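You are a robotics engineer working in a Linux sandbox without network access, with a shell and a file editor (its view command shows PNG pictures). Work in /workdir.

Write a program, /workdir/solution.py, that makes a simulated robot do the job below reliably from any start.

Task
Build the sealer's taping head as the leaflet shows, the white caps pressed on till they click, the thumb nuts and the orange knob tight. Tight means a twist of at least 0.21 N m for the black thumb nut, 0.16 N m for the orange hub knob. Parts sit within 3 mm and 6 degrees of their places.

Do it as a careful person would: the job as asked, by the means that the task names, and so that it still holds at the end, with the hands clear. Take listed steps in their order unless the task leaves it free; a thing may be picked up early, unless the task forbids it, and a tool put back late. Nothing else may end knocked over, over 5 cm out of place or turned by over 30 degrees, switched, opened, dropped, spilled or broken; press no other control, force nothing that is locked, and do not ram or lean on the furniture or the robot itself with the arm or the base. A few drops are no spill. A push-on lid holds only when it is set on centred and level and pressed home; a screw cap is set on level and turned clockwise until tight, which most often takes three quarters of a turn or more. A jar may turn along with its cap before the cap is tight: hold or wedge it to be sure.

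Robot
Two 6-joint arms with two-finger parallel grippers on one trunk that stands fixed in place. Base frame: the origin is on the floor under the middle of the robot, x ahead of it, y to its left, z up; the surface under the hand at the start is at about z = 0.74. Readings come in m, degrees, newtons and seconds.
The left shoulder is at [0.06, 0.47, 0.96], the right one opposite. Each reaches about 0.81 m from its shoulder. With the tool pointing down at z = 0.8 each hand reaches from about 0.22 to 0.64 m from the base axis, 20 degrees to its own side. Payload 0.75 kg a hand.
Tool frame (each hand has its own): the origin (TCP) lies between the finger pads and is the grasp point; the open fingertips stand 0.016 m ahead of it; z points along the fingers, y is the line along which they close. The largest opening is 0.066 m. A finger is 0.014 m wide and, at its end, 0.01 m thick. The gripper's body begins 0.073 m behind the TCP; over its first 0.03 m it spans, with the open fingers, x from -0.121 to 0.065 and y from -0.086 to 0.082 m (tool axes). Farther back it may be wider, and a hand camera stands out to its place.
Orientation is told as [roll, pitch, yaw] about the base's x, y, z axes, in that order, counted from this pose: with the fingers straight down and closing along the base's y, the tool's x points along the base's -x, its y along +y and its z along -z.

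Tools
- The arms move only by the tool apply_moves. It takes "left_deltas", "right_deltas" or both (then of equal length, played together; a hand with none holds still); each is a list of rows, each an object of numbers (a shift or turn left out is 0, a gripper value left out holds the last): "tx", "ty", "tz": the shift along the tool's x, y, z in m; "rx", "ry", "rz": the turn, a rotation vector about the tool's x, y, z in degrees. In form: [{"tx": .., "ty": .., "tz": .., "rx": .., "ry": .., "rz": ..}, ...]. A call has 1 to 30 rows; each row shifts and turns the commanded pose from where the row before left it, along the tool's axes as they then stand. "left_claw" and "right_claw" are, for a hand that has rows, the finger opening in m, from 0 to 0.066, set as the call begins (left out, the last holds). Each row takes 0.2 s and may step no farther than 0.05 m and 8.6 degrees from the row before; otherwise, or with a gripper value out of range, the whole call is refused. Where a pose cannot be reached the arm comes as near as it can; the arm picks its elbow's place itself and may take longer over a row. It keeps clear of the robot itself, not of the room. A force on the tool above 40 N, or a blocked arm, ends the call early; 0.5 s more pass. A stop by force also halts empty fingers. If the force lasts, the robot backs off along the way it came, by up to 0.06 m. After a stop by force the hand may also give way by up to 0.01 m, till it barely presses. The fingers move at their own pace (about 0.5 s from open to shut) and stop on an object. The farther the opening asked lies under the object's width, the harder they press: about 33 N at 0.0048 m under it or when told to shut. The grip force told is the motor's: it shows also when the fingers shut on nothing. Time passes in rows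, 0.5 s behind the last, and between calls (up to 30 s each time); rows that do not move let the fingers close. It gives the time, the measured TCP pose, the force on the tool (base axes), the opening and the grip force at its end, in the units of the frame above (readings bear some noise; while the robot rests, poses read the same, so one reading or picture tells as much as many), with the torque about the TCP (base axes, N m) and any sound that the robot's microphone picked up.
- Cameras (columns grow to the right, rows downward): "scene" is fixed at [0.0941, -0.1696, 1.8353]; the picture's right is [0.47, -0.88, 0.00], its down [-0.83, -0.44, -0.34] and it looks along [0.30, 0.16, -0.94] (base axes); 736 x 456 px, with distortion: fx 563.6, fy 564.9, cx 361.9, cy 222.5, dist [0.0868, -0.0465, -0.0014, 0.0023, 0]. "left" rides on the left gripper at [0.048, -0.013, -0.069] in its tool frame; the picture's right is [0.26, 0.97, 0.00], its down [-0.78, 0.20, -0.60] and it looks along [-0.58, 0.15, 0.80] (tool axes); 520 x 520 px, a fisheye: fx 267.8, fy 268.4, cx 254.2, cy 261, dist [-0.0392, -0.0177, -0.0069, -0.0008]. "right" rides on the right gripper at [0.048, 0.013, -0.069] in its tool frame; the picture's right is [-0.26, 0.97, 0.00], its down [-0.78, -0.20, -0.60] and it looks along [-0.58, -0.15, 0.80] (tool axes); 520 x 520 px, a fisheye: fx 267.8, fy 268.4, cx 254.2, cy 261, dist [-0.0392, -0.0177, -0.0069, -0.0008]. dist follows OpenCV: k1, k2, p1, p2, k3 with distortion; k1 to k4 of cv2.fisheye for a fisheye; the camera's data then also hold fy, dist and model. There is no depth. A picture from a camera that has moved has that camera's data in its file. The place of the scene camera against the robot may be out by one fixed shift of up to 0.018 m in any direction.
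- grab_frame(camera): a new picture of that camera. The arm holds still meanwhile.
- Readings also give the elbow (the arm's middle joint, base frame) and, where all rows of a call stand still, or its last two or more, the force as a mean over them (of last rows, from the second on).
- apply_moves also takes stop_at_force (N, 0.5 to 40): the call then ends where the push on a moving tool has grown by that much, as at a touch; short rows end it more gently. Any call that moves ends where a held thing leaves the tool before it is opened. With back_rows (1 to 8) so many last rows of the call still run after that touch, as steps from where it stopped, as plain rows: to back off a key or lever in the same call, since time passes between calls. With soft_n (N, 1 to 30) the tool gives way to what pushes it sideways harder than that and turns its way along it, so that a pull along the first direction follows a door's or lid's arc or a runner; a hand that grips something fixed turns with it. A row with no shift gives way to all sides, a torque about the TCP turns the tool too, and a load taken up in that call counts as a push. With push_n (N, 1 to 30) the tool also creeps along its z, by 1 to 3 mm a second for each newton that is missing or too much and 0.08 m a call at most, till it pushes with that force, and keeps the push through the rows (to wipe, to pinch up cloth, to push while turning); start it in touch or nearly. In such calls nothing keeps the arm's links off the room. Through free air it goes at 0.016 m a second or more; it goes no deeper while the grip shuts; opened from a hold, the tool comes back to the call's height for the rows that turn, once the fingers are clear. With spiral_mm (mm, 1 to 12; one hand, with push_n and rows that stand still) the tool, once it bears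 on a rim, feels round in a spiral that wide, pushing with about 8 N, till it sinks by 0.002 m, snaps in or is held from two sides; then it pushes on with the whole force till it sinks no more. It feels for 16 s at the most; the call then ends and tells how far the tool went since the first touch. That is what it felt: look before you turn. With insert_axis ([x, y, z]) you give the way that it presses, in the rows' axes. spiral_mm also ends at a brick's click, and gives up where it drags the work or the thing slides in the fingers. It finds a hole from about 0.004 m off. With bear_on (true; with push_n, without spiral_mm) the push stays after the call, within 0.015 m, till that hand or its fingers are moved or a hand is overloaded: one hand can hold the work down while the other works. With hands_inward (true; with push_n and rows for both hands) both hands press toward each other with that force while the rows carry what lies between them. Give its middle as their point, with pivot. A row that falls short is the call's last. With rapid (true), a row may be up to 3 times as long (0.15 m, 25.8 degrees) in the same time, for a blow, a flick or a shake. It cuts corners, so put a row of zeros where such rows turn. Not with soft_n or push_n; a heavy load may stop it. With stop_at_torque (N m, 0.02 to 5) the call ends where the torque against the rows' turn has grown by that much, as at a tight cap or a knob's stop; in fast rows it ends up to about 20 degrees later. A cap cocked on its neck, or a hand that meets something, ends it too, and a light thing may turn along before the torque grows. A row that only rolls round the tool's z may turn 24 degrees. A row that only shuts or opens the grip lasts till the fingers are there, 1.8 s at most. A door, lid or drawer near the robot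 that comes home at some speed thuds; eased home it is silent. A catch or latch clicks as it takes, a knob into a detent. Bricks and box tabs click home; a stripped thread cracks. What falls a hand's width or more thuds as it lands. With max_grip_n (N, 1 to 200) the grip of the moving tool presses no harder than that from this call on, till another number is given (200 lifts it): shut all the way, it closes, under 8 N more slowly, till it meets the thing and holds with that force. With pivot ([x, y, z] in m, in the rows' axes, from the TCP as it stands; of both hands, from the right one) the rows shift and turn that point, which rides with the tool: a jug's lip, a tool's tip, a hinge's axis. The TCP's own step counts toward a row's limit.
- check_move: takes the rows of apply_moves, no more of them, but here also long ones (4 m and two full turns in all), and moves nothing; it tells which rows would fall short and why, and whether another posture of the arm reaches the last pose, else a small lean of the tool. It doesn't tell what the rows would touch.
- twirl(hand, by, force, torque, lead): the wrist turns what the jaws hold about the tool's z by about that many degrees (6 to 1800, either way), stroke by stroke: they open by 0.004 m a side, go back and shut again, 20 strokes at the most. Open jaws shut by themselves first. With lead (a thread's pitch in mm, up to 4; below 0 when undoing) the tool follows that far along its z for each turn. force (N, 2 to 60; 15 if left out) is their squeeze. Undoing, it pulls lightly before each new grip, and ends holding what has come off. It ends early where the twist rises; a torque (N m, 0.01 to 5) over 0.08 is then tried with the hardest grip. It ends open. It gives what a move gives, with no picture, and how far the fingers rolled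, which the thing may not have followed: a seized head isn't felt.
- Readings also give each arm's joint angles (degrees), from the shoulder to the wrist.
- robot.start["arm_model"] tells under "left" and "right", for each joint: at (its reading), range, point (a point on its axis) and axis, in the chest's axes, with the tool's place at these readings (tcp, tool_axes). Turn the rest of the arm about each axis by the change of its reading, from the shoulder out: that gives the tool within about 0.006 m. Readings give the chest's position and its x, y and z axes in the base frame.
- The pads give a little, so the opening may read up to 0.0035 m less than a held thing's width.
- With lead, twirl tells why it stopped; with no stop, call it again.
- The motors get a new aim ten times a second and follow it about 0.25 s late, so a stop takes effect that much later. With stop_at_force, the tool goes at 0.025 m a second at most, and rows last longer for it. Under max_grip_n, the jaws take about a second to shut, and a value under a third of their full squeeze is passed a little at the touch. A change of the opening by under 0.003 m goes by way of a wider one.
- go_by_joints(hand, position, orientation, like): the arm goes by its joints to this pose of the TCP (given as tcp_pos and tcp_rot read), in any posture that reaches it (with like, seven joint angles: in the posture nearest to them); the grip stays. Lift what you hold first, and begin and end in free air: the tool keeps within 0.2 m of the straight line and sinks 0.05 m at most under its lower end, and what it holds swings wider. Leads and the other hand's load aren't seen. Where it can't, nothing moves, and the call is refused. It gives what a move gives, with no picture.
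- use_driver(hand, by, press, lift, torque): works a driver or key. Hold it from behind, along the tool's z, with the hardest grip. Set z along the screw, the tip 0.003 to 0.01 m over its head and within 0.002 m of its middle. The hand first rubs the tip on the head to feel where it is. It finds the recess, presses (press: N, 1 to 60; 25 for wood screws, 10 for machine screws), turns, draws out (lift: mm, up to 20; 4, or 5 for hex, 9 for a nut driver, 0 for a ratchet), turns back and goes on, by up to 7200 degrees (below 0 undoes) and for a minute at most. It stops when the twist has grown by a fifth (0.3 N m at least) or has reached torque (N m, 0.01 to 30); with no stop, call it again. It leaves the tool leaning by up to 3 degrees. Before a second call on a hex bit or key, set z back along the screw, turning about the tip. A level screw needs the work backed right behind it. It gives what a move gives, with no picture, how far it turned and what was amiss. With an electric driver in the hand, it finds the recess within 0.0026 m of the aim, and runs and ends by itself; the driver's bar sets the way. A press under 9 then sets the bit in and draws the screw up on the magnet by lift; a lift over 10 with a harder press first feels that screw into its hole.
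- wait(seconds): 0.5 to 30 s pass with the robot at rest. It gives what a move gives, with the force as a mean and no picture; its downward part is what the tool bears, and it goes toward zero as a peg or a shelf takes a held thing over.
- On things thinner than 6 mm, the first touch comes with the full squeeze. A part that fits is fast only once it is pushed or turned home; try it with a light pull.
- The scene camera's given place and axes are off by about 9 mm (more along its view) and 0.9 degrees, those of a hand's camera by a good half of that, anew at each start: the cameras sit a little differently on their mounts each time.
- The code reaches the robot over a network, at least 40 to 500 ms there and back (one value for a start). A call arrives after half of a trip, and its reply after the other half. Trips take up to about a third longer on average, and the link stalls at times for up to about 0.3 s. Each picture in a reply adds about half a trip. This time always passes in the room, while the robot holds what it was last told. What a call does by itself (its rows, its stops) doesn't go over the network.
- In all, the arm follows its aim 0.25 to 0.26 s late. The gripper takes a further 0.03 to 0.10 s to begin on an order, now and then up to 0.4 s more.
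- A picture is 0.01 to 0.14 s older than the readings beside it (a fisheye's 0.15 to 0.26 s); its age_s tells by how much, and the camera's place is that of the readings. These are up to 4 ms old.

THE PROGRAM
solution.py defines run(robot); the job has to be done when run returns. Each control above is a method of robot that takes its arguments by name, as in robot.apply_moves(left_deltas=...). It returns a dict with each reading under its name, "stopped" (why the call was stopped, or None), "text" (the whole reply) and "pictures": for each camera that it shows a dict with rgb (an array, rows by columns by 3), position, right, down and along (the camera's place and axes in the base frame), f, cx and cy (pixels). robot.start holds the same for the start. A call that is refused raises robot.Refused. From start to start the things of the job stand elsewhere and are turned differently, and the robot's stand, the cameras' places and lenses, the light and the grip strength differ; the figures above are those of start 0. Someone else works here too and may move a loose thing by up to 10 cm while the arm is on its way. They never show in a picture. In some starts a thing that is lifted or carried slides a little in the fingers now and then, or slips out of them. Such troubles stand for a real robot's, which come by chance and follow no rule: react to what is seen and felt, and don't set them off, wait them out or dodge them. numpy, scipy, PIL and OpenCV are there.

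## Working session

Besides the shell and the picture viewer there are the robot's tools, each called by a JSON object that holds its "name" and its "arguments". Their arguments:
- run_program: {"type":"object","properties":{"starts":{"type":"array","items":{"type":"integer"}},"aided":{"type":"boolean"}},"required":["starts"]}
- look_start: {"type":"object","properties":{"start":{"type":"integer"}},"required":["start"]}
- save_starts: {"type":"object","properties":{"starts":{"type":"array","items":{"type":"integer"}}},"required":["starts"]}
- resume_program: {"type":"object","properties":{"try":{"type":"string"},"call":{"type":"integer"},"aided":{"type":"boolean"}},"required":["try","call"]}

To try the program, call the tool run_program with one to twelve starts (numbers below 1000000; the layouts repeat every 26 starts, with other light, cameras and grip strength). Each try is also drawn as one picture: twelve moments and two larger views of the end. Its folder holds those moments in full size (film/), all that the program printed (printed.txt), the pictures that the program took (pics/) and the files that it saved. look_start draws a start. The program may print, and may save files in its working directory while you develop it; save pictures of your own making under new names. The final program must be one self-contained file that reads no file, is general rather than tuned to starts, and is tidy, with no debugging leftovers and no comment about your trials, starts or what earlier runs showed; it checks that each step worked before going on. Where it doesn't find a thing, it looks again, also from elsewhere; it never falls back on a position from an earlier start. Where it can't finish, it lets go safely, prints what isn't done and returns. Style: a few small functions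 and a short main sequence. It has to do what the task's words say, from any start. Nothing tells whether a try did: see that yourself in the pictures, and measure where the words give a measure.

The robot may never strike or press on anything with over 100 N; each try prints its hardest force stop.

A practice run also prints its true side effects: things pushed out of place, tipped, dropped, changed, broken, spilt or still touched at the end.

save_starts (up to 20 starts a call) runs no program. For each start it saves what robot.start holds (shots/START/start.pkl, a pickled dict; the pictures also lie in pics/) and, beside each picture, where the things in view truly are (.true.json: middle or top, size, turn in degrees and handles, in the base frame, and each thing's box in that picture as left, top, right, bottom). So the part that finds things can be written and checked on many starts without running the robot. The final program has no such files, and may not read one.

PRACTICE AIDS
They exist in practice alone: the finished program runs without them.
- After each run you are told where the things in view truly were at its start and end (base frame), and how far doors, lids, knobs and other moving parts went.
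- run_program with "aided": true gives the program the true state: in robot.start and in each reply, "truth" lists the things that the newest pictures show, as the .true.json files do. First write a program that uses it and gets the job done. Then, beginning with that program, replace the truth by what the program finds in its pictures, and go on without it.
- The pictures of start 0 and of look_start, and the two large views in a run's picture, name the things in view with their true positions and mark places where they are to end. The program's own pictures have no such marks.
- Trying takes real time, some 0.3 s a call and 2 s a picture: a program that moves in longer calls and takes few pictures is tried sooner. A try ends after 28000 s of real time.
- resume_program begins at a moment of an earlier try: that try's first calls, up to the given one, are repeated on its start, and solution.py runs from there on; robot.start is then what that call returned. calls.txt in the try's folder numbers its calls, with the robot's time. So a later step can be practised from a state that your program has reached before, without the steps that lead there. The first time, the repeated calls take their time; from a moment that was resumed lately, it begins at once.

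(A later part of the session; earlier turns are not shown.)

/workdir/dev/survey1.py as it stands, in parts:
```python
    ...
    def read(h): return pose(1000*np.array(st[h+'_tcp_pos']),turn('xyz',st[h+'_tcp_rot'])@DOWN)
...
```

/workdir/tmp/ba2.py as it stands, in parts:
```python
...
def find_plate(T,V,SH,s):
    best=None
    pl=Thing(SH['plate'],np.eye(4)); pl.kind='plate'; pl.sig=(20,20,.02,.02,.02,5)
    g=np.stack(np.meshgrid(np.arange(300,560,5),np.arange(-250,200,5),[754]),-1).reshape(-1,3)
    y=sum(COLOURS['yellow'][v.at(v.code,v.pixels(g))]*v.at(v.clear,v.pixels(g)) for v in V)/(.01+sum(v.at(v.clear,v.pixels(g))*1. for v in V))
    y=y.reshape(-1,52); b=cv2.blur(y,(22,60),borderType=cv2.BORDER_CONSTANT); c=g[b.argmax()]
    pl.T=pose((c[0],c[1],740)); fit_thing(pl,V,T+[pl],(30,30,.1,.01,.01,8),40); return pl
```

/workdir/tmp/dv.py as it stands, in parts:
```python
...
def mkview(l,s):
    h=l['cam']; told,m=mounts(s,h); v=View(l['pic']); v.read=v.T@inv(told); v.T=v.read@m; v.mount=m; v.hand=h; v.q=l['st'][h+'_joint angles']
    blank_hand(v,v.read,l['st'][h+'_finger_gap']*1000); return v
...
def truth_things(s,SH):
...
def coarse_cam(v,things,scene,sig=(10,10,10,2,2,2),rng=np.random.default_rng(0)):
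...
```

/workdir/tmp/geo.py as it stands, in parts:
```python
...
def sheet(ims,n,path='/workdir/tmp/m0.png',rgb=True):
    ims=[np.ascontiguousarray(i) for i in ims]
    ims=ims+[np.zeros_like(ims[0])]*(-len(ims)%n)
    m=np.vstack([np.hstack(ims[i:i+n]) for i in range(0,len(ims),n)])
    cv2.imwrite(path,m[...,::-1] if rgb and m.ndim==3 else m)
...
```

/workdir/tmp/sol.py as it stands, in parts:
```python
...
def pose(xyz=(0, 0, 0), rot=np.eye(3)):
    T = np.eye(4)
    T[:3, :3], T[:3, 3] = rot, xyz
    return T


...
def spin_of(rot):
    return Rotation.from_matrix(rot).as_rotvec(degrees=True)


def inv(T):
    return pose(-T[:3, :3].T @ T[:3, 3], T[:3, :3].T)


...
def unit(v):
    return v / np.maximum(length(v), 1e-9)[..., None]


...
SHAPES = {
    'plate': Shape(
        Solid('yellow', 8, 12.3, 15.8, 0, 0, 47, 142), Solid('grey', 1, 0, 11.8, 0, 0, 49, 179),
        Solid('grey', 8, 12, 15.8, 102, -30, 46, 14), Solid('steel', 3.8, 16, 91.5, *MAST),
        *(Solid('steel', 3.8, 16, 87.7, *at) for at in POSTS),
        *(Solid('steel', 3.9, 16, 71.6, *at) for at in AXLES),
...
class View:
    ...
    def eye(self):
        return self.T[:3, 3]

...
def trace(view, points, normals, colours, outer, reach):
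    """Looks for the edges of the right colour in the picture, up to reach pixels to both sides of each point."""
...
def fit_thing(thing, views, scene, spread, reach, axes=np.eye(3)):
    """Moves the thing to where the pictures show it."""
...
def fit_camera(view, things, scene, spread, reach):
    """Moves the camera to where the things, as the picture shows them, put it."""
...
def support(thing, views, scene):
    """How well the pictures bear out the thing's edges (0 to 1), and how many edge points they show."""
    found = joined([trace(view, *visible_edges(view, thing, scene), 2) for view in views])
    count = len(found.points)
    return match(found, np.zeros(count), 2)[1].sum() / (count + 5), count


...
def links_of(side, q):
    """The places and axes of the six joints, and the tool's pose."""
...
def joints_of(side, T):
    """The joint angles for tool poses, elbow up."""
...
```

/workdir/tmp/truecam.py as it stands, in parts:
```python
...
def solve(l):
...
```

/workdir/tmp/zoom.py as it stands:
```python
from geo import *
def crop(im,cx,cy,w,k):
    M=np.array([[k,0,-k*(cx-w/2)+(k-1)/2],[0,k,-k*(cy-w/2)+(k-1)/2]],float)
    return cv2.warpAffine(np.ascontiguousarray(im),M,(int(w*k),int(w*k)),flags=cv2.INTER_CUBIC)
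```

View /workdir/start0/pics/000_scene.png

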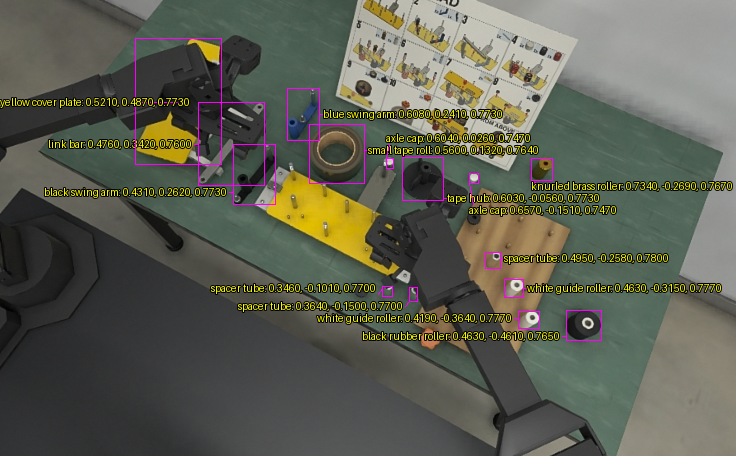

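```bash
cd /workdir; cat >> tmp/dv.py <<'E'
def survey(s):
    d=pickle.load(open(f'/workdir/runs/009_start{s}/survey.pkl','rb'))
    for l in d['log']:
        if l['kind']=='pic': l['pic']['rgb']=cv2.imdecode(l['pic']['rgb'],1)
    return d['log']
E
cd tmp; python3 - <<'E'
from dv import *
L=survey(20); P=[l for l in L if l['kind']=='pic']
print(len(P))
sheet([cv2.resize(l['pic']['rgb'][::-1,::-1],(390,390),interpolation=cv2.INTER_AREA) for l in P[16:32]],4)
E
```

```text
32
```

View /workdir/tmp/m0.png

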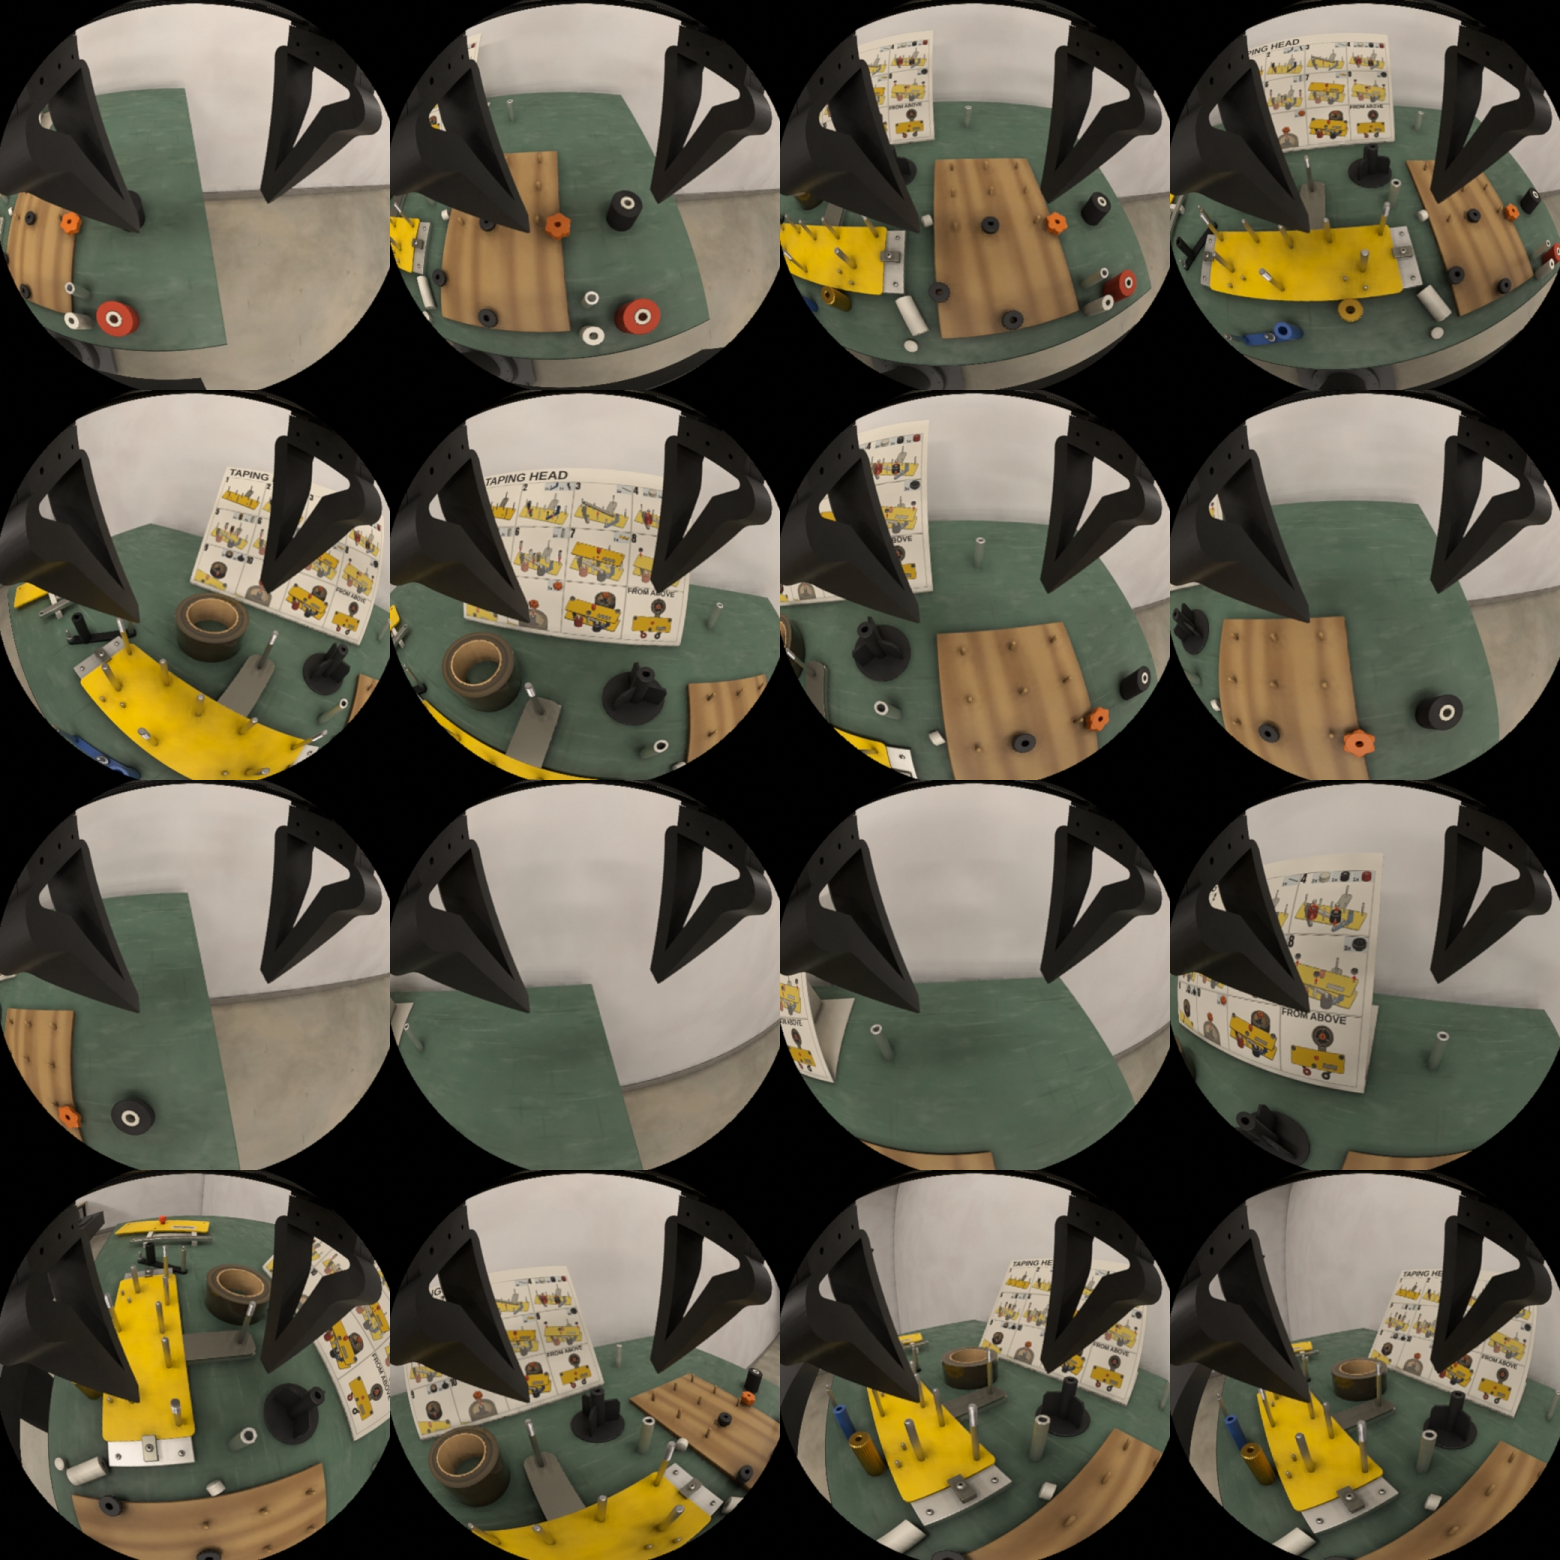

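```bash
cd /workdir/tmp; cat > t8.py <<'E'
from ba2 import *
SH=SHAPES; out={}
for s in map(int,sys.argv[2:]):
    T=truth_things(s,SH); V=[mkview(l,s) for l in survey(s) if l['kind']=='pic']
    for v in V:
        try: coarse_cam(v,T,T); fit_camera(v,T,T,(10,10,10,2,2,2),10)
        except Exception as e: pass
    best=(0,); VV=[V[k] for k in (2,3,4,12,18,19,20,28)]
    pl=find_plate(T,VV,SH,s); T0=pl.T.copy()
    for dy in (-80,-40,0,40,80):
        pl.T=pose((0,dy,0))@T0; fit_thing(pl,VV,T,(30,30,.1,.01,.01,3),20); c=support(pl,VV,T)[0]
        if c>best[0]: best=(c,pl.T)
    pl.T=best[1]; T.append(pl)
    for k in range(2):
        for v in V:
            if k==0: v.T=v.read@v.mount; coarse_cam(v,T,T)
            v.info=fit_camera(v,T,T,(10,10,10,2,2,2),10)
        fit_thing(pl,V,T,(3,3,.01,.001,.001,1),5)
    sc=[(lambda a:(a[:,0]*a[:,1]).sum()/(1+a[:,1].sum()))(np.array([support(t,[v],T) for t in T])) for v in V]; print(s,pl.T[:3,3],spin_of(pl.T[:3,:3])[2:],' '.join('%d'%(100*c) for c in sc))
    out[s]=(pl.T,[(v.hand,v.T,v.read,v.mount,v.q,v.info,c) for v,c in zip(V,sc)])
pickle.dump(out,open(sys.argv[1],'wb'))
E
time (python3 t8.py c9a.pkl 5 6 13 14 16 17 > a.txt 2>&1 & python3 t8.py c9b.pkl 18 19 20 21 22 24 > b.txt 2>&1; wait); cat a.txt b.txt
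```

```text
5 [430.14 -49.9  739.89] [0.01] 47 45 40 44 44 43 44 47 44 56 71 47 39 44 37 37 51 56 53 49 46 46 50 53 60 65 64 48 46 45 41 42
6 [480.13   0.45 740.18] [-0.06] 59 52 43 48 47 47 47 49 54 51 48 39 42 46 40 41 54 48 46 40 44 45 48 50 47 55 55 43 41 46 39 41
13 [430.01 -49.74 740.41] [0.07] 27 28 42 43 42 41 42 33 34 0 0 40 37 39 38 38 51 53 44 46 43 41 48 48 63 45 55 33 43 42 42 43
14 [379.95   0.08 740.05] [0.05] 41 36 44 43 41 36 42 42 32 0 45 14 38 41 38 38 47 49 52 44 45 44 49 55 72 80 77 65 45 44 45 45
16 [380.14   0.12 739.88] [0.01] 35 36 41 43 43 42 38 39 39 0 6 38 38 42 38 38 62 54 52 43 44 41 42 50 53 75 72 28 44 45 45 44
17 [429.92 -50.11 740.23] [-0.01] 36 31 42 42 44 43 42 37 43 0 38 37 39 40 38 39 41 46 47 40 43 45 44 42 56 61 59 35 44 42 43 42
18 [430.   -49.93 740.09] [0.06] 49 40 45 46 46 45 48 49 43 47 62 50 42 44 41 42 49 55 48 44 42 43 45 41 54 72 38 45 46 44 40 41
19 [430.21 -49.91 740.04] [-0.04] 57 44 44 43 42 43 46 52 55 0 50 38 39 42 37 38 47 50 47 42 42 44 49 50 49 69 57 44 42 43 40 40
20 [379.96  -0.09 740.14] [-0.02] 45 47 45 45 42 41 43 58 51 0 47 34 39 43 40 41 58 49 49 41 43 38 42 44 68 5 14 25 43 44 43 44
21 [430.09 -49.98 740.12] [0.02] 51 49 46 46 45 46 48 49 42 0 0 47 39 48 37 38 45 49 46 44 46 47 48 46 56 74 61 58 46 45 44 43
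22 [430.08  50.05 740.14] [0.03] 29 36 36 41 40 41 39 36 38 0 0 37 35 40 38 37 54 48 49 43 44 46 44 41 56 65 60 48 42 43 42 43
24 [430.1  -50.18 740.09] [-0.] 36 36 40 38 39 41 42 39 22 0 0 39 38 40 36 36 45 53 44 43 43 47 48 47 48 58 52 41 43 43 42 42
real	2m10.243s
user	4m15.286s
sys	0m1.305s
```

```bash
cd /workdir/tmp; cat > t9.py <<'E'
from dv import *
np.set_printoptions(precision=2,suppress=True,linewidth=200,formatter={'float':lambda x:'%6.2f'%x})
out=pickle.load(open('c9a.pkl','rb')); out.update(pickle.load(open('c9b.pkl','rb')))
def feats(h,q,read,eye,qc,dirn):
    P,A,T=links_of(h,q); t=T[:3,3]; J=np.c_[np.radians(np.cross(A,eye-P)),A].T   # 6x6, camera shift+turn per degree
    I=np.eye(3); Z=np.zeros((3,3)); F={}
    F['off']=J; F['base']=np.r_[I,Z]; F['baserot']=np.c_[np.radians(np.cross(I,eye-P[0])),I].T
    R=read[:3,:3]; F['tool']=np.r_[R,Z]; F['toolrot']=np.c_[np.radians(np.cross(R.T,eye-t)),R.T].T
    F['camrot']=np.r_[Z,R]
    mass=[((P[1]+P[2])/2,1.,2),((P[2]+P[3])/2,.9,3),(P[3]+(t-P[3])*.4,.9,6)]
    tau=np.array([sum(m*9.81*np.cross((c-P[j])/1000,(0,0,-1))@A[j] for c,m,k in mass if j<k) for j in range(6)])
    F['sag']=(J*tau)[:,[1,2,4]]; F['dir']=J*dirn; F['gain']=J*(q-(0,15,90,0,70,0))/50
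    F['lag']=J*(q-qc)
    F['dir0']=F['dir'][:,[0]]; F['dir5']=F['dir'][:,[5]]; F['dir3']=F['dir'][:,[3]]; F['dir4']=F['dir'][:,[4]];F['dir12']=F['dir'][:,[1,2]]
    F['len']=np.r_[np.array([unit(P[2]-P[1]),unit(P[3]-P[2])]).T,np.zeros((3,2))]
    F['sin']=np.c_[J*np.sin(np.radians(q)),J*np.cos(np.radians(q))]
    F['sin2']=np.c_[J*np.sin(2*np.radians(q)),J*np.cos(2*np.radians(q))]
    F['J']=J; F['tau']=tau
    return F
D={}
import os
if not os.path.exists('mv.pkl'):
    pickle.dump({s:[{k:v for k,v in l.items() if k!='pic'} for l in pickle.load(open(f'/workdir/runs/009_start{s}/survey.pkl','rb'))['log']] for s in out},open('mv.pkl','wb'))
MV=pickle.load(open('mv.pkl','rb'))
for s in out:
    k=0; dirn=np.zeros(6)
    for l in MV[s]:
        if l['kind']=='move':
            qc=l['q']; d=l['q']-l['q0']; dirn=np.where(abs(d)>.5,np.sign(d),dirn); continue
        h,T,read,m,q,info,c=out[s][1][k]; k+=1
        q=joints_of(h,read); C=read@m; e=np.r_[T[:3,3]-C[:3,3],spin_of(T[:3,:3]@C[:3,:3].T)]
        cov=np.linalg.inv(info)+np.diag([.1]*3+[.002]*3)
        if c>.33 and np.trace(cov[:3,:3])<4 and (k-1)%16 not in(0,8,9,10): D.setdefault((s,h),[]).append((feats(h,q,read,C[:3,3],qc,dirn),e,cov,(k-1)%16))
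SG=dict(off=2,base=4,baserot=.5,tool=3,toolrot=2,camrot=.5,sag=.2,dir=.2,gain=.5,len=2,sin=.5,lag=.5,sin2=.3,dir0=.2,dir3=.2,dir4=.2,dir5=.2,dir12=.2)
def fit(key,names,play=np.zeros(6)):
    d=D[key]; A=[np.hstack([F[n]*SG[n] for n in names]) for F,e,c,_ in d]; C=[c+F['J']*play**2@F['J'].T for F,e,c,_ in d]; W=[np.linalg.inv(c) for c in C]
    H=sum(a.T@w@a for a,w in zip(A,W))+np.eye(A[0].shape[1]); x=np.linalg.solve(H,sum(a.T@w@e for a,w,(F,e,c,_) in zip(A,W,d)))
    r=np.array([e-a@x for a,(F,e,c,_) in zip(A,d)]); chi=sum(ri@w@ri for ri,w in zip(r,W))
    return x*np.concatenate([[SG[n]]*d[0][0][n].shape[1] for n in names]),r,chi+x@x+np.linalg.slogdet(H)[1]+sum(np.linalg.slogdet(c)[1] for c in C),chi
if __name__=='__main__':
  print([len(d) for d in D.values()])
  for names in eval(sys.argv[1]):
    names=names.split(); R={k:fit(k,names) for k in D}
    print('%-45s'%' '.join(names),'NLL %.0f chi/n %.2f'%(sum(r[2] for r in R.values()),sum(r[3] for r in R.values())/sum(r[1].size for r in R.values())),np.median(abs(np.vstack([r[1] for r in R.values()])),0)*1.48)
  for k in list(D)[:int(sys.argv[2])]: print(k,R[k][0])
E
python3 t9.py "['off','off tool','off tool camrot','off tool camrot sag','off tool camrot dir','off tool camrot lag','off tool camrot gain','off tool camrot base','off tool camrot baserot','off tool camrot len','off tool camrot sin','off tool camrot sag dir','off tool camrot sag dir base','off tool camrot sag dir sin','off tool camrot sag dir len','off tool camrot sag dir']" 24
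```

```text
[11, 12, 12, 12, 9, 12, 9, 12, 9, 11, 9, 12, 12, 12, 12, 12, 11, 10, 12, 12, 10, 11, 10, 12]
off                                           NLL 9867 chi/n 8.88 [  1.12   1.16   1.01   0.23   0.23   0.08]
off tool                                      NLL 7916 chi/n 7.42 [  1.02   0.92   0.85   0.22   0.20   0.07]
off tool camrot                               NLL 2637 chi/n 3.93 [  0.88   0.78   0.84   0.11   0.13   0.06]
off tool camrot sag                           NLL 1690 chi/n 3.18 [  0.79   0.80   0.60   0.10   0.13   0.06]
off tool camrot dir                           NLL 2583 chi/n 3.43 [  0.89   0.77   0.76   0.11   0.13   0.05]
off tool camrot lag                           NLL 2458 chi/n 3.36 [  0.89   0.80   0.66   0.10   0.14   0.05]
off tool camrot gain                          NLL 1079 chi/n 2.50 [  0.66   0.74   0.57   0.09   0.11   0.07]
off tool camrot base                          NLL -1613 chi/n 1.05 [  0.38   0.37   0.46   0.07   0.10   0.04]
off tool camrot baserot                       NLL 1662 chi/n 3.17 [  0.80   0.79   0.66   0.09   0.12   0.05]
off tool camrot len                           NLL 1312 chi/n 2.97 [  0.64   0.81   0.53   0.10   0.12   0.05]
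off tool camrot sin                           NLL 941 chi/n 2.28 [  0.66   0.72   0.57   0.09   0.12   0.05]
off tool camrot sag dir                       NLL 1419 chi/n 2.53 [  0.72   0.68   0.59   0.09   0.15   0.05]
off tool camrot sag dir base                  NLL -1171 chi/n 0.75 [  0.32   0.33   0.45   0.06   0.07   0.04]
off tool camrot sag dir sin                   NLL 869 chi/n 1.74 [  0.61   0.61   0.47   0.07   0.12   0.05]
off tool camrot sag dir len                   NLL 1103 chi/n 2.24 [  0.59   0.72   0.44   0.08   0.12   0.05]
off tool camrot sag dir                       NLL 1419 chi/n 2.53 [  0.72   0.68   0.59   0.09   0.15   0.05]
(5, 'left') [  0.30  -1.05  -0.30  -1.63  -0.89   1.72   0.70   0.29   1.45  -0.16  -0.50   0.10   0.05   0.25   0.12   0.05  -0.01   0.02  -0.08  -0.02  -0.03]
(5, 'right') [  0.57   1.03  -0.40  -1.98   1.22   3.15  -0.60   0.78  -1.03   0.41  -0.41   0.17  -0.03  -0.14  -0.35  -0.02   0.03  -0.02   0.08  -0.01  -0.00]
(6, 'left') [  0.02   1.47  -0.54   1.38   1.58  -1.62  -0.88  -0.98  -2.44   0.03  -0.09  -0.07  -0.06  -0.10  -0.31  -0.04  -0.04  -0.10   0.11   0.01  -0.01]
(6, 'right') [ -0.60  -0.60   0.32   2.22  -0.65   0.93   0.60  -0.88  -0.15  -0.17  -0.30   0.08   0.02  -0.01   0.16   0.02   0.01   0.06  -0.03   0.00  -0.02]
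(13, 'left') [  0.19   1.02  -0.79   0.31   2.08   1.09  -0.87  -0.28  -0.47  -0.17  -0.18   0.08  -0.06  -0.06   0.39  -0.04  -0.03   0.02  -0.05   0.03  -0.01]
(13, 'right') [  0.60   0.17  -0.25  -1.52   0.23   2.01  -0.13   0.52  -0.49   0.07   0.24   0.11  -0.00  -0.03  -0.18   0.01   0.00   0.03   0.01  -0.01   0.00]
(14, 'left') [  0.32  -0.96   0.02  -1.38  -0.76  -0.42   0.35  -0.60   1.63  -0.27  -0.41  -0.02   0.01   0.20   0.32   0.01  -0.03   0.04  -0.12   0.00  -0.01]
(14, 'right') [  0.50   0.53  -0.18  -1.39   0.89   2.89  -0.77  -0.04  -0.11   0.08   0.07   0.18  -0.03  -0.12   0.32  -0.01  -0.04   0.03  -0.07   0.02  -0.01]
(16, 'left') [  2.00  -0.23  -0.69  -5.12   0.59  -2.54   0.65   0.99   0.37  -0.04  -0.03  -0.19  -0.02   0.19   0.15  -0.02  -0.04  -0.02  -0.10  -0.01  -0.01]
(16, 'right') [ -0.33   1.12  -0.15  -0.38   1.13  -2.96   0.22   1.32  -1.96   0.23  -0.43  -0.21  -0.05  -0.10  -0.22  -0.05  -0.02  -0.12   0.07   0.01  -0.01]
(17, 'left') [ -0.42   0.57  -0.20   1.37   0.43   0.11   0.41   0.57  -1.52   0.14   0.17  -0.01  -0.01  -0.08  -0.18  -0.02  -0.02  -0.04   0.09   0.00  -0.02]
(17, 'right') [ -1.15   0.82  -0.59   2.28   1.29   0.20  -0.20  -0.00  -2.21  -0.19  -0.35   0.01  -0.06   0.04   0.12  -0.02  -0.08  -0.10  -0.04   0.04  -0.01]
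(18, 'left') [ -0.98  -1.05   0.26   1.63  -0.84  -1.81   0.45   0.13   2.17  -0.34  -0.46  -0.12   0.07   0.04   0.14   0.02   0.04   0.10  -0.03  -0.01   0.01]
(18, 'right') [ -0.42   0.28  -0.27   1.03   0.56   0.97  -0.98   0.01  -1.05  -0.05  -0.37   0.05  -0.03   0.03   0.16   0.01  -0.03  -0.02  -0.08   0.02  -0.04]
(19, 'left') [  0.04  -2.83   1.37  -2.25  -3.89  -0.72   2.12   0.84   2.42  -0.64   0.10  -0.07   0.13   0.19   0.29   0.06   0.03   0.10  -0.13  -0.02  -0.00]
(19, 'right') [  0.77  -0.30   0.36  -2.01  -0.78  -2.98   1.03   1.27  -0.52   0.27  -0.16  -0.21   0.03  -0.04  -0.30   0.01   0.04   0.00   0.05  -0.01   0.02]
(20, 'left') [ -1.35   0.40  -0.47   3.77   0.37  -1.08   0.26  -1.22  -0.32  -0.05   0.03  -0.04  -0.01   0.00  -0.13  -0.01  -0.01  -0.00   0.04  -0.01  -0.00]
(20, 'right') [  1.99   0.99  -0.50  -5.71   0.98  -2.87  -0.03   1.49  -0.31   0.56   0.10  -0.22  -0.00  -0.23  -0.43  -0.01   0.02   0.01   0.09  -0.02   0.03]
(21, 'left') [ -2.22  -0.26   0.01   5.78  -0.94   1.64  -0.52  -1.11   0.04  -0.19   0.43   0.13   0.04  -0.00  -0.46  -0.00   0.02   0.04   0.14  -0.02  -0.00]
(21, 'right') [ -1.31   0.99  -0.06   2.46   1.15  -0.57  -1.92   0.13  -3.53  -0.12  -0.43  -0.05  -0.05  -0.06  -0.22  -0.03  -0.05  -0.14   0.06   0.02  -0.02]
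(22, 'left') [  0.65   0.68  -0.38  -0.89   1.39  -0.43  -1.85  -0.67  -2.28  -0.43   0.35  -0.00  -0.02  -0.03  -0.28  -0.04   0.01  -0.07   0.07  -0.00  -0.01]
(22, 'right') [  0.15  -0.82   0.06   0.64  -0.94   0.85   0.24  -0.65   0.95   0.11  -0.14   0.07   0.02   0.12   0.24   0.00   0.00   0.08  -0.08  -0.00   0.02]
(24, 'left') [ -0.03  -2.59   0.52  -2.45  -3.64   0.28   1.65   0.50   2.34  -0.81  -0.09  -0.01   0.10   0.42   0.32   0.06   0.02   0.13  -0.19   0.01  -0.01]
(24, 'right') [  0.06   0.10  -0.20  -0.29   0.21   1.02  -0.16   0.32  -0.26  -0.22  -0.56   0.06  -0.01   0.04   0.12   0.01  -0.02  -0.00  -0.04   0.01  -0.02]
```

```bash
cd /workdir/tmp; sed -i 's/SG=dict(off=2,base=4/SG=dict(off=2.5,base=12/; s/tool=3,toolrot=2,camrot=.5/tool=1.5,toolrot=2,camrot=.3/' t9.py; python3 t9.py "['off base','off base camrot','off base camrot tool','off base camrot tool sag','off base camrot tool baserot','off base camrot tool len','off base camrot tool dir','off base camrot tool lag','off base camrot tool gain','off base camrot tool toolrot','off base camrot tool sag']" 24
```

```text
[11, 12, 12, 12, 9, 12, 9, 12, 9, 11, 9, 12, 12, 12, 12, 12, 11, 10, 12, 12, 10, 11, 10, 12]
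off base                                      NLL 2608 chi/n 3.99 [  0.65   0.63   0.66   0.19   0.18   0.07]
off base camrot                               NLL -1489 chi/n 1.23 [  0.44   0.48   0.51   0.08   0.10   0.04]
off base camrot tool                          NLL -1568 chi/n 1.05 [  0.38   0.37   0.46   0.07   0.10   0.04]
off base camrot tool sag                      NLL -1483 chi/n 0.97 [  0.38   0.34   0.47   0.07   0.09   0.04]
off base camrot tool baserot                  NLL -2209 chi/n 0.52 [  0.29   0.30   0.33   0.05   0.07   0.04]
off base camrot tool len                      NLL -1520 chi/n 0.99 [  0.38   0.36   0.46   0.07   0.09   0.04]
off base camrot tool dir                      NLL -1246 chi/n 0.80 [  0.34   0.34   0.44   0.07   0.08   0.04]
off base camrot tool lag                      NLL -1140 chi/n 0.88 [  0.36   0.38   0.41   0.07   0.08   0.04]
off base camrot tool gain                     NLL -1202 chi/n 0.87 [  0.38   0.30   0.43   0.06   0.08   0.03]
off base camrot tool toolrot                  NLL -1416 chi/n 1.05 [  0.38   0.37   0.46   0.07   0.10   0.04]
off base camrot tool sag                      NLL -1483 chi/n 0.97 [  0.38   0.34   0.47   0.07   0.09   0.04]
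(5, 'left') [  0.58   0.35  -0.95  -1.65  -0.85   2.10  -5.18   1.45   0.58  -0.14  -0.45   0.04  -0.17  -0.26   0.16  -0.01   0.16   0.03]
(5, 'right') [  0.61   0.20  -0.10  -1.94   1.08   3.32   3.14   2.60   0.19   0.40  -0.50   0.06   0.05  -0.20  -0.50   0.00  -0.01  -0.09]
(6, 'left') [ -0.43   0.08  -0.03   1.28   1.43  -2.09   6.69   0.23   1.73  -0.10  -0.18  -0.01   0.36  -0.55   0.61  -0.00   0.06  -0.01]
(6, 'right') [ -0.73   0.16   0.06   2.17  -0.69   0.86  -2.76  -0.72   0.95  -0.22  -0.29   0.03   0.22  -0.54  -0.53  -0.01  -0.06   0.08]
(13, 'left') [ -0.09  -0.23   0.39   0.38   2.09   0.85   3.98  -0.39  -1.74  -0.18  -0.09   0.02  -0.33  -0.30   0.02   0.01  -0.19   0.21]
(13, 'right') [  0.50   0.15  -0.16  -1.58   0.12   2.02  -0.34   1.61   0.40  -0.02   0.20   0.03  -0.09  -0.10  -0.77  -0.00  -0.01  -0.13]
(14, 'left') [  0.35  -0.47   0.36  -1.33  -0.58  -0.43  -2.27   1.74  -1.90  -0.25  -0.26   0.02  -0.21  -0.87  -0.06   0.00  -0.07   0.07]
(14, 'right') [  0.62  -0.01   0.39  -1.49   0.90   3.17   1.79   0.24  -1.40   0.06   0.14   0.05  -0.43  -0.26  -0.57  -0.00  -0.19   0.14]
(16, 'left') [  1.55  -0.86   0.13  -5.17   0.82  -3.06   3.06   3.78  -3.50  -0.23   0.20  -0.05   0.25   0.10  -0.27   0.02  -0.06   0.02]
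(16, 'right') [  0.09  -0.40   0.17  -0.29   1.08  -2.72   6.53   0.60   0.05   0.36  -0.46  -0.05   1.17   0.88  -0.08   0.03   0.09  -0.07]
(17, 'left') [ -0.54  -0.23   0.02   1.32   0.34   0.03   2.89  -1.24   0.25   0.10   0.09  -0.03   0.76   0.77  -0.45   0.02   0.04  -0.08]
(17, 'right') [ -0.68  -0.15  -0.17   2.34   1.43   0.63   4.51  -2.93  -1.15   0.01  -0.20  -0.01   0.33   0.58  -0.84   0.00   0.00  -0.05]
(18, 'left') [ -0.52  -0.03  -0.09   1.74  -0.84  -1.50  -5.56  -1.84  -0.68  -0.16  -0.47  -0.03  -0.44   0.43  -0.02   0.02  -0.03   0.04]
(18, 'right') [ -0.25   0.31  -0.26   1.01   0.57   1.16   0.56  -1.74   0.34   0.01  -0.30   0.00  -0.86   0.23  -0.64  -0.02  -0.00  -0.00]
(19, 'left') [  0.68  -0.03  -0.15  -2.16  -3.84  -0.15 -11.02   1.19   1.32  -0.49   0.15  -0.01   0.38   0.04  -0.25  -0.00   0.10   0.07]
(19, 'right') [  0.63  -0.34   0.25  -1.97  -0.80  -3.25  -0.43   1.64  -0.54   0.24  -0.22  -0.07   0.83   0.97  -1.13   0.02   0.03  -0.20]
(20, 'left') [ -1.30   0.11  -0.35   3.80   0.35  -1.10   0.35  -1.40  -0.65  -0.01  -0.02   0.01   0.21  -0.72  -0.66   0.01   0.03  -0.05]
(20, 'right') [  1.76   0.27  -0.53  -5.75   0.86  -3.19   0.92   4.79  -1.13   0.42  -0.01  -0.06   0.17   0.32  -1.28   0.02  -0.03  -0.24]
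(21, 'left') [ -1.88  -0.50   0.19   5.84  -1.08   1.99  -1.32  -4.58  -0.86  -0.05   0.24   0.03  -1.00   0.06  -1.24   0.04   0.08  -0.27]
(21, 'right') [ -0.83  -0.23   0.16   2.60   1.10  -0.18   6.46  -1.21   1.36   0.09  -0.44  -0.02  -0.74   0.24  -0.82   0.01   0.11  -0.11]
(22, 'left') [  0.43  -0.02  -0.46  -0.95   1.33  -0.65   3.32  -0.02   0.90  -0.51   0.28   0.02  -1.40  -0.59  -0.53   0.01   0.14  -0.05]
(22, 'right') [ -0.05   0.00  -0.02   0.53  -0.81   0.74  -4.11  -0.99  -1.28   0.02  -0.06   0.02  -0.54  -0.31  -0.54  -0.01  -0.07   0.07]
(24, 'left') [  0.68  -0.10  -0.17  -2.25  -3.46   0.91 -12.08   0.56  -0.57  -0.59   0.07  -0.01  -0.12   0.54  -1.34   0.01   0.06  -0.12]
(24, 'right') [  0.14  -0.04  -0.06  -0.32   0.25   1.14   0.49  -0.49  -0.92  -0.19  -0.51   0.00  -0.13   0.34  -0.63  -0.00   0.00  -0.03]
```

```bash
cd /workdir/tmp; sed -i 's/baserot=.5/baserot=1.2/; s/tool=1.5/tool=1/' t9.py; python3 t9.py "['off base baserot camrot','off base camrot tool baserot sag','off base camrot tool baserot len','off base camrot tool baserot dir','off base camrot tool baserot lag','off base camrot tool baserot gain','off base camrot tool baserot toolrot','off base baserot camrot tool']" 24; python3 - <<'E'
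import sys; sys.argv=['']
from t9 import *
for sg in ('sag','dir','lag','gain'):
    R={k:fit(k,('off base camrot tool baserot '+sg).split()) for k in D}
    X=np.array([r[0][18:] for r in R.values()]); print(sg,X.mean(0),X.std(0))
R={k:fit(k,('off base baserot camrot tool').split()) for k in D}
X=np.array([r[0] for r in R.values()]); print(X.mean(0),X.std(0),sep='\n')
for h in('left','right'):
  r={}
  for k in D:
    if k[1]==h:
        for d,e in zip(D[k],R[k][1]): r.setdefault(d[3],[]).append(e)
  for j in sorted(r): print(h,j,len(r[j]),np.mean(r[j],0),np.std(r[j],0))
E
```

```text
[11, 12, 12, 12, 9, 12, 9, 12, 9, 11, 9, 12, 12, 12, 12, 12, 11, 10, 12, 12, 10, 11, 10, 12]
off base baserot camrot                       NLL -2077 chi/n 0.68 [  0.39   0.49   0.40   0.06   0.07   0.04]
off base camrot tool baserot sag              NLL -2019 chi/n 0.49 [  0.26   0.27   0.32   0.05   0.06   0.04]
off base camrot tool baserot len              NLL -2070 chi/n 0.50 [  0.30   0.29   0.32   0.05   0.07   0.04]
off base camrot tool baserot dir              NLL -1574 chi/n 0.46 [  0.29   0.29   0.30   0.05   0.06   0.03]
off base camrot tool baserot lag              NLL -1591 chi/n 0.46 [  0.28   0.29   0.30   0.05   0.06   0.04]
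off base camrot tool baserot gain             NLL -1678 chi/n 0.43 [  0.29   0.25   0.32   0.04   0.05   0.03]
off base camrot tool baserot toolrot          NLL -2018 chi/n 0.52 [  0.29   0.32   0.32   0.05   0.07   0.04]
off base baserot camrot tool                  NLL -2174 chi/n 0.52 [  0.29   0.32   0.32   0.05   0.07   0.04]
(5, 'left') [  0.47   0.20  -0.37  -1.67  -0.80   2.09  -5.08   1.52   0.32   0.01   0.03   0.11  -0.16  -0.44   0.05  -0.14  -0.27   0.14]
(5, 'right') [  0.47   0.02  -0.10  -1.79   1.15   3.26   3.29   2.70  -0.41  -0.24  -0.03   0.11   0.33  -0.52   0.07  -0.06  -0.28  -0.45]
(6, 'left') [ -0.35   0.16   0.15   1.25   1.46  -2.10   6.54   0.34   1.44  -0.02  -0.09  -0.08  -0.10  -0.16   0.00   0.32  -0.51   0.50]
(6, 'right') [ -0.56  -0.02  -0.06   2.04  -0.76   0.90  -2.44  -0.51   1.33   0.10   0.14  -0.13  -0.19  -0.28   0.05   0.29  -0.49  -0.49]
(13, 'left') [ -0.09  -0.66  -0.26   0.72   1.97   0.74   4.02  -0.80  -0.21   0.04   0.78  -0.02  -0.31  -0.14   0.06  -0.11  -0.56   0.06]
(13, 'right') [  0.40  -0.30  -0.04  -1.58   0.10   2.00   0.10   2.09   0.79  -0.19   0.29   0.09  -0.02   0.15   0.04   0.03  -0.14  -0.48]
(14, 'left') [  0.28  -0.60   0.09  -1.13  -0.66  -0.51  -2.49   1.55  -0.76  -0.02   0.40   0.06  -0.32  -0.30   0.06  -0.03  -0.96   0.07]
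(14, 'right') [  0.52  -0.88   0.00  -1.75   0.76   3.24   2.89   1.50   0.22  -0.22   0.86   0.12   0.11  -0.00   0.06   0.09  -0.09  -0.45]
(16, 'left') [  1.28  -0.22  -0.33  -5.02   0.75  -3.05   1.87   4.29  -2.24  -0.27   0.02   0.30  -0.29   0.22  -0.04   0.19  -0.08  -0.14]
(16, 'right') [  0.03   0.20   0.26  -0.10   1.18  -2.79   5.58  -0.03  -0.36  -0.01  -0.40   0.01   0.31  -0.43  -0.07   0.94   0.76  -0.02]
(17, 'left') [ -0.40   0.44  -0.06   1.24   0.37   0.12   2.03  -0.59   0.40  -0.15  -0.31  -0.09   0.12   0.12  -0.07   0.58   0.69  -0.46]
(17, 'right') [ -0.52   0.10  -0.19   2.20   1.33   0.71   4.34  -3.15  -0.03   0.25   0.03  -0.12   0.09  -0.19  -0.04   0.50   0.70  -0.55]
(18, 'left') [ -0.39   0.07  -0.29   1.68  -0.80  -1.45  -5.80  -1.88  -0.58   0.14   0.04  -0.09  -0.13  -0.51  -0.04  -0.39   0.39  -0.06]
(18, 'right') [ -0.16   0.04  -0.14   0.87   0.49   1.26   1.11  -1.60   0.87   0.13   0.16  -0.04   0.07  -0.29  -0.01  -0.72   0.23  -0.44]
(19, 'left') [  0.56   0.24   0.07  -2.23  -3.77  -0.13 -11.43   1.57   0.57  -0.07  -0.27   0.13  -0.48   0.20  -0.01   0.23   0.04  -0.47]
(19, 'right') [  0.47  -0.01   0.20  -1.77  -0.73  -3.30  -0.95   1.25  -0.68  -0.16  -0.24   0.11   0.17  -0.22  -0.10   0.70   0.84  -0.85]
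(20, 'left') [ -1.05   0.23  -0.28   3.77   0.36  -1.10   0.11  -1.28  -0.46   0.00  -0.04  -0.24  -0.01  -0.02   0.03   0.22  -0.69  -0.53]
(20, 'right') [  1.38  -0.05  -0.60  -5.55   0.94  -3.28   1.06   5.11  -1.15  -0.47   0.16   0.32   0.33  -0.08  -0.06   0.12   0.19  -0.98]
(21, 'left') [ -1.44   0.14   0.19   5.59  -0.97   2.13  -2.64  -4.15  -1.03   0.15  -0.38  -0.33   0.03   0.24   0.04  -1.15   0.16  -0.95]
(21, 'right') [ -0.68   0.31   0.38   2.69   1.13  -0.20   5.84  -1.93   1.11   0.18  -0.41  -0.16   0.10  -0.38  -0.03  -0.84   0.21  -0.61]
(22, 'left') [  0.39   0.39  -0.14  -1.14   1.44  -0.59   2.52   0.40   0.42   0.04  -0.35   0.09  -0.45   0.30   0.05  -1.53  -0.45  -0.45]
(22, 'right') [ -0.02  -0.39  -0.14   0.36  -0.90   0.79  -3.80  -0.46  -0.25  -0.03   0.40  -0.01   0.07  -0.11   0.02  -0.31  -0.23  -0.31]
(24, 'left') [  0.57  -0.30   0.04  -2.34  -3.40   0.98 -12.05   0.44  -0.36   0.27   0.11   0.13  -0.55   0.01  -0.04   0.04   0.56  -1.11]
(24, 'right') [  0.12  -0.31   0.05  -0.40   0.20   1.17   0.78  -0.18  -0.23  -0.03   0.27   0.03  -0.16  -0.54  -0.01   0.04   0.35  -0.46]
sag [  0.01   0.02  -0.03] [  0.01   0.05   0.07]
dir [ -0.00  -0.01  -0.01   0.00   0.00  -0.01] [  0.01   0.01   0.01   0.02   0.01   0.02]
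lag [  0.00   0.01   0.01  -0.01  -0.01   0.03] [  0.04   0.01   0.03   0.07   0.04   0.07]
gain [ -0.00   0.02  -0.01   0.01   0.04  -0.01] [  0.07   0.08   0.05   0.05   0.08   0.03]
[  0.05  -0.05  -0.07  -0.17   0.04   0.04  -0.19   0.26  -0.05  -0.02   0.05   0.01  -0.06  -0.14   0.00  -0.04   0.02  -0.40]
[  0.65   0.33   0.22   2.52   1.40   1.91   4.78   2.10   0.84   0.17   0.34   0.15   0.25   0.25   0.05   0.56   0.49   0.37]
left 1 6 [  1.22  -1.93   1.49   0.43   0.23  -0.07] [  0.65   2.51   0.95   0.52   0.12   0.18]
left 2 12 [  0.49   0.23   0.35  -0.05   0.07  -0.02] [  0.62   0.41   0.66   0.07   0.13   0.05]
left 3 12 [  0.10   0.49   0.22  -0.05   0.01  -0.03] [  0.36   0.20   0.33   0.04   0.07   0.03]
left 4 12 [ -0.13   0.09  -0.02   0.02  -0.01   0.03] [  0.27   0.17   0.23   0.03   0.05   0.03]
left 5 12 [  0.05   0.08   0.02  -0.00   0.05  -0.03] [  0.44   0.48   0.32   0.07   0.11   0.05]
left 6 12 [ -0.00  -0.32   0.01   0.05  -0.01   0.02] [  0.57   0.29   0.45   0.06   0.14   0.06]
left 7 7 [  0.65  -0.24  -0.21   0.02   0.17   0.03] [  1.45   1.94   0.47   0.35   0.30   0.15]
left 11 5 [  0.57  -0.17   0.53   0.11   0.15  -0.07] [  0.75   0.50   1.02   0.18   0.24   0.07]
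left 12 12 [  0.17  -0.00  -0.12   0.01   0.04   0.04] [  0.15   0.20   0.29   0.05   0.03   0.03]
left 13 12 [ -0.10   0.02   0.04   0.01  -0.02  -0.01] [  0.28   0.12   0.20   0.02   0.05   0.03]
left 14 12 [ -0.19  -0.15  -0.19  -0.00  -0.05   0.02] [  0.14   0.18   0.28   0.04   0.04   0.02]
left 15 12 [ -0.23  -0.19  -0.15   0.00  -0.06   0.02] [  0.17   0.17   0.25   0.03   0.04   0.02]
right 1 12 [  0.24   0.14   0.02  -0.00   0.04   0.00] [  0.36   0.36   0.33   0.04   0.08   0.03]
right 2 12 [ -0.08   0.02  -0.09   0.01  -0.01   0.00] [  0.22   0.30   0.27   0.05   0.05   0.02]
right 3 12 [ -0.12   0.06  -0.19   0.01  -0.03  -0.00] [  0.22   0.17   0.25   0.03   0.03   0.03]
right 4 12 [  0.03  -0.01   0.31   0.02   0.04  -0.03] [  0.13   0.13   0.14   0.04   0.07   0.04]
right 5 12 [  0.16   0.15   0.17  -0.03   0.03  -0.00] [  0.35   0.33   0.23   0.05   0.07   0.03]
right 6 12 [ -0.16   0.32  -0.18  -0.05  -0.03  -0.01] [  0.26   0.21   0.28   0.03   0.05   0.04]
right 7 10 [  0.26  -0.07   0.15   0.01   0.09  -0.03] [  0.44   0.76   0.26   0.11   0.10   0.05]
right 11 10 [  0.45   0.48   0.28  -0.12   0.13  -0.02] [  0.69   0.63   0.53   0.12   0.17   0.07]
right 12 12 [  0.05   0.14   0.15  -0.04   0.03   0.03] [  0.16   0.09   0.25   0.03   0.06   0.02]
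right 13 12 [ -0.08  -0.06  -0.19  -0.02  -0.02   0.01] [  0.14   0.17   0.11   0.03   0.03   0.02]
right 14 12 [  0.05  -0.19  -0.07   0.03  -0.01   0.00] [  0.10   0.14   0.17   0.03   0.03   0.01]
right 15 12 [  0.06  -0.20   0.06   0.03  -0.02   0.01] [  0.18   0.11   0.15   0.02   0.04   0.01]
```

```bash
cd /workdir/tmp; python3 - <<'E'
s=open('t9.py').read()
s=s.replace("    F['J']=J;","    F['offrot']=np.c_[np.radians(np.cross(A,eye-t)),A].T; F['offpos']=np.c_[np.radians(np.cross(A,t-P)),0*A].T[:,:5]; F['woff']=J[:,3:]; F['aoff']=J[:,:3]; F['wrot']=F['offrot'][:,3:]; F['wpos']=F['offpos'][:,3:]\n    F['J']=J;")
s=s.replace("SG=dict(","SG=dict(offrot=2.5,offpos=1,woff=2.5,aoff=.5,wrot=2.5,wpos=1,")
open('t9.py','w').write(s)
E
python3 t9.py "['off base baserot camrot tool','offrot camrot tool','offrot offpos camrot tool','offrot offpos base camrot tool','woff base baserot camrot tool','woff aoff base baserot camrot tool','wrot aoff camrot tool','wrot aoff wpos camrot tool','wrot aoff wpos camrot tool base','woff base baserot camrot tool']" 24
```

```text
[11, 12, 12, 12, 9, 12, 9, 12, 9, 11, 9, 12, 12, 12, 12, 12, 11, 10, 12, 12, 10, 11, 10, 12]
off base baserot camrot tool                  NLL -2174 chi/n 0.52 [  0.29   0.32   0.32   0.05   0.07   0.04]
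offrot camrot tool                            NLL 21911 chi/n 16.13 [  1.72   2.14   1.39   0.11   0.16   0.06]
offrot offpos camrot tool                     NLL 1154 chi/n 2.68 [  0.64   0.66   0.71   0.07   0.08   0.04]
offrot offpos base camrot tool                NLL -1362 chi/n 0.85 [  0.29   0.24   0.46   0.06   0.08   0.04]
woff base baserot camrot tool                 NLL -2047 chi/n 0.82 [  0.32   0.35   0.36   0.07   0.09   0.06]
woff aoff base baserot camrot tool            NLL -2341 chi/n 0.52 [  0.30   0.32   0.32   0.05   0.07   0.04]
wrot aoff camrot tool                         NLL 19094 chi/n 14.35 [  1.52   1.58   1.47   0.13   0.17   0.08]
wrot aoff wpos camrot tool                    NLL 1223 chi/n 2.95 [  0.68   0.76   0.72   0.09   0.10   0.06]
wrot aoff wpos camrot tool base               NLL -1607 chi/n 0.91 [  0.28   0.29   0.47   0.07   0.09   0.04]
woff base baserot camrot tool                 NLL -2047 chi/n 0.82 [  0.32   0.35   0.36   0.07   0.09   0.06]
(5, 'left') [ -1.66  -0.96   2.04  -4.02   1.08   1.24   0.04   0.04   0.50  -0.14  -0.48   0.03  -0.07   0.02   0.61]
(5, 'right') [ -1.80   1.09   3.27   3.51   2.83  -0.08  -0.23  -0.04   0.60   0.33  -0.53   0.07  -0.06  -0.36  -0.36]
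(6, 'left') [  1.22   1.61  -2.07   6.36   0.34   0.30   0.09   0.01  -0.39  -0.10  -0.15   0.02   0.34  -0.65   0.23]
(6, 'right') [  2.04  -0.81   0.91  -2.33  -0.46   1.66   0.13   0.11  -0.68  -0.19  -0.29   0.06   0.28  -0.55  -0.41]
(13, 'left') [  0.77   1.71   0.71   4.24  -0.83   0.94  -0.48   0.27  -0.16  -0.30  -0.08   0.04  -0.22  -0.32   0.51]
(13, 'right') [ -1.62  -0.03   2.04  -0.05   1.91   1.89  -0.03   0.13   0.52  -0.02   0.15   0.05   0.01  -0.22  -0.25]
(14, 'left') [ -1.08  -0.75  -0.52  -3.08   1.93  -0.20  -0.38   0.08   0.34  -0.33  -0.24   0.06  -0.14  -0.92   0.10]
(14, 'right') [ -1.83   0.48   3.29   2.13   0.80   2.58   0.22   0.38   0.70   0.11   0.03   0.07  -0.02  -0.31   0.06]
(16, 'left') [ -5.00   0.55  -3.09   2.58   3.93  -1.34  -0.52  -0.25   1.53  -0.28   0.24  -0.06   0.19   0.17   0.31]
(16, 'right') [ -0.05   1.41  -2.87   5.02  -0.01  -2.08  -0.17  -0.25  -0.05   0.32  -0.40  -0.09   0.86   1.00  -0.56]
(17, 'left') [  1.20   0.44   0.13   2.41  -0.92  -0.06   0.11  -0.09  -0.49   0.13   0.08  -0.07   0.66   0.67  -0.49]
(17, 'right') [  2.19   1.24   0.72   4.79  -2.85   0.38   0.24   0.04  -0.62   0.08  -0.22  -0.02   0.50   0.54  -0.42]
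(18, 'left') [  1.70  -0.96  -1.47  -5.24  -2.29   0.22   0.11   0.01  -0.51  -0.11  -0.54  -0.05  -0.41   0.61   0.20]
(18, 'right') [  0.86   0.41   1.27   1.41  -1.41   1.27   0.14   0.15  -0.18   0.06  -0.31  -0.01  -0.71   0.12  -0.32]
(19, 'left') [ -2.27  -3.65  -0.09 -11.50   1.43  -0.51   0.06  -0.15   0.72  -0.48   0.21   0.00   0.20  -0.06  -0.72]
(19, 'right') [ -1.75  -0.60  -3.33  -1.32   1.02  -1.43  -0.19  -0.21   0.55   0.18  -0.20  -0.11   0.70   0.99  -1.04]
(20, 'left') [  3.77   0.25  -1.14   0.92  -1.67   0.15   0.07   0.02  -1.34   0.01  -0.06   0.02   0.28  -0.51  -0.20]
(20, 'right') [ -5.58   0.57  -3.15   2.81   5.37   1.22  -0.30  -0.03   1.86   0.33  -0.13  -0.03   0.26  -0.16  -0.07]
(21, 'left') [  5.56  -0.81   2.17  -2.95  -4.08  -2.08   0.27  -0.28  -1.73   0.03   0.25   0.05  -1.13  -0.01  -1.24]
(21, 'right') [  2.76   1.49  -0.26   5.34  -2.12  -1.35  -0.05  -0.18  -0.91   0.11  -0.34  -0.06  -0.83   0.57  -1.23]
(22, 'left') [ -1.16   1.46  -0.58   3.01  -0.08   0.06   0.23  -0.19   0.49  -0.44   0.26   0.04  -1.45  -0.41  -0.40]
(22, 'right') [  0.31  -1.10   0.83  -3.84  -0.57   1.15   0.21   0.15   0.01   0.06  -0.10   0.03  -0.39  -0.40   0.05]
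(24, 'left') [ -2.31  -3.46   0.97 -12.31   0.69   0.07   0.08  -0.04   0.70  -0.56   0.04  -0.04  -0.02   0.56  -1.03]
(24, 'right') [ -0.43   0.13   1.19   0.49  -0.49   0.53   0.11   0.12   0.16  -0.16  -0.53  -0.01   0.02   0.33  -0.30]
```

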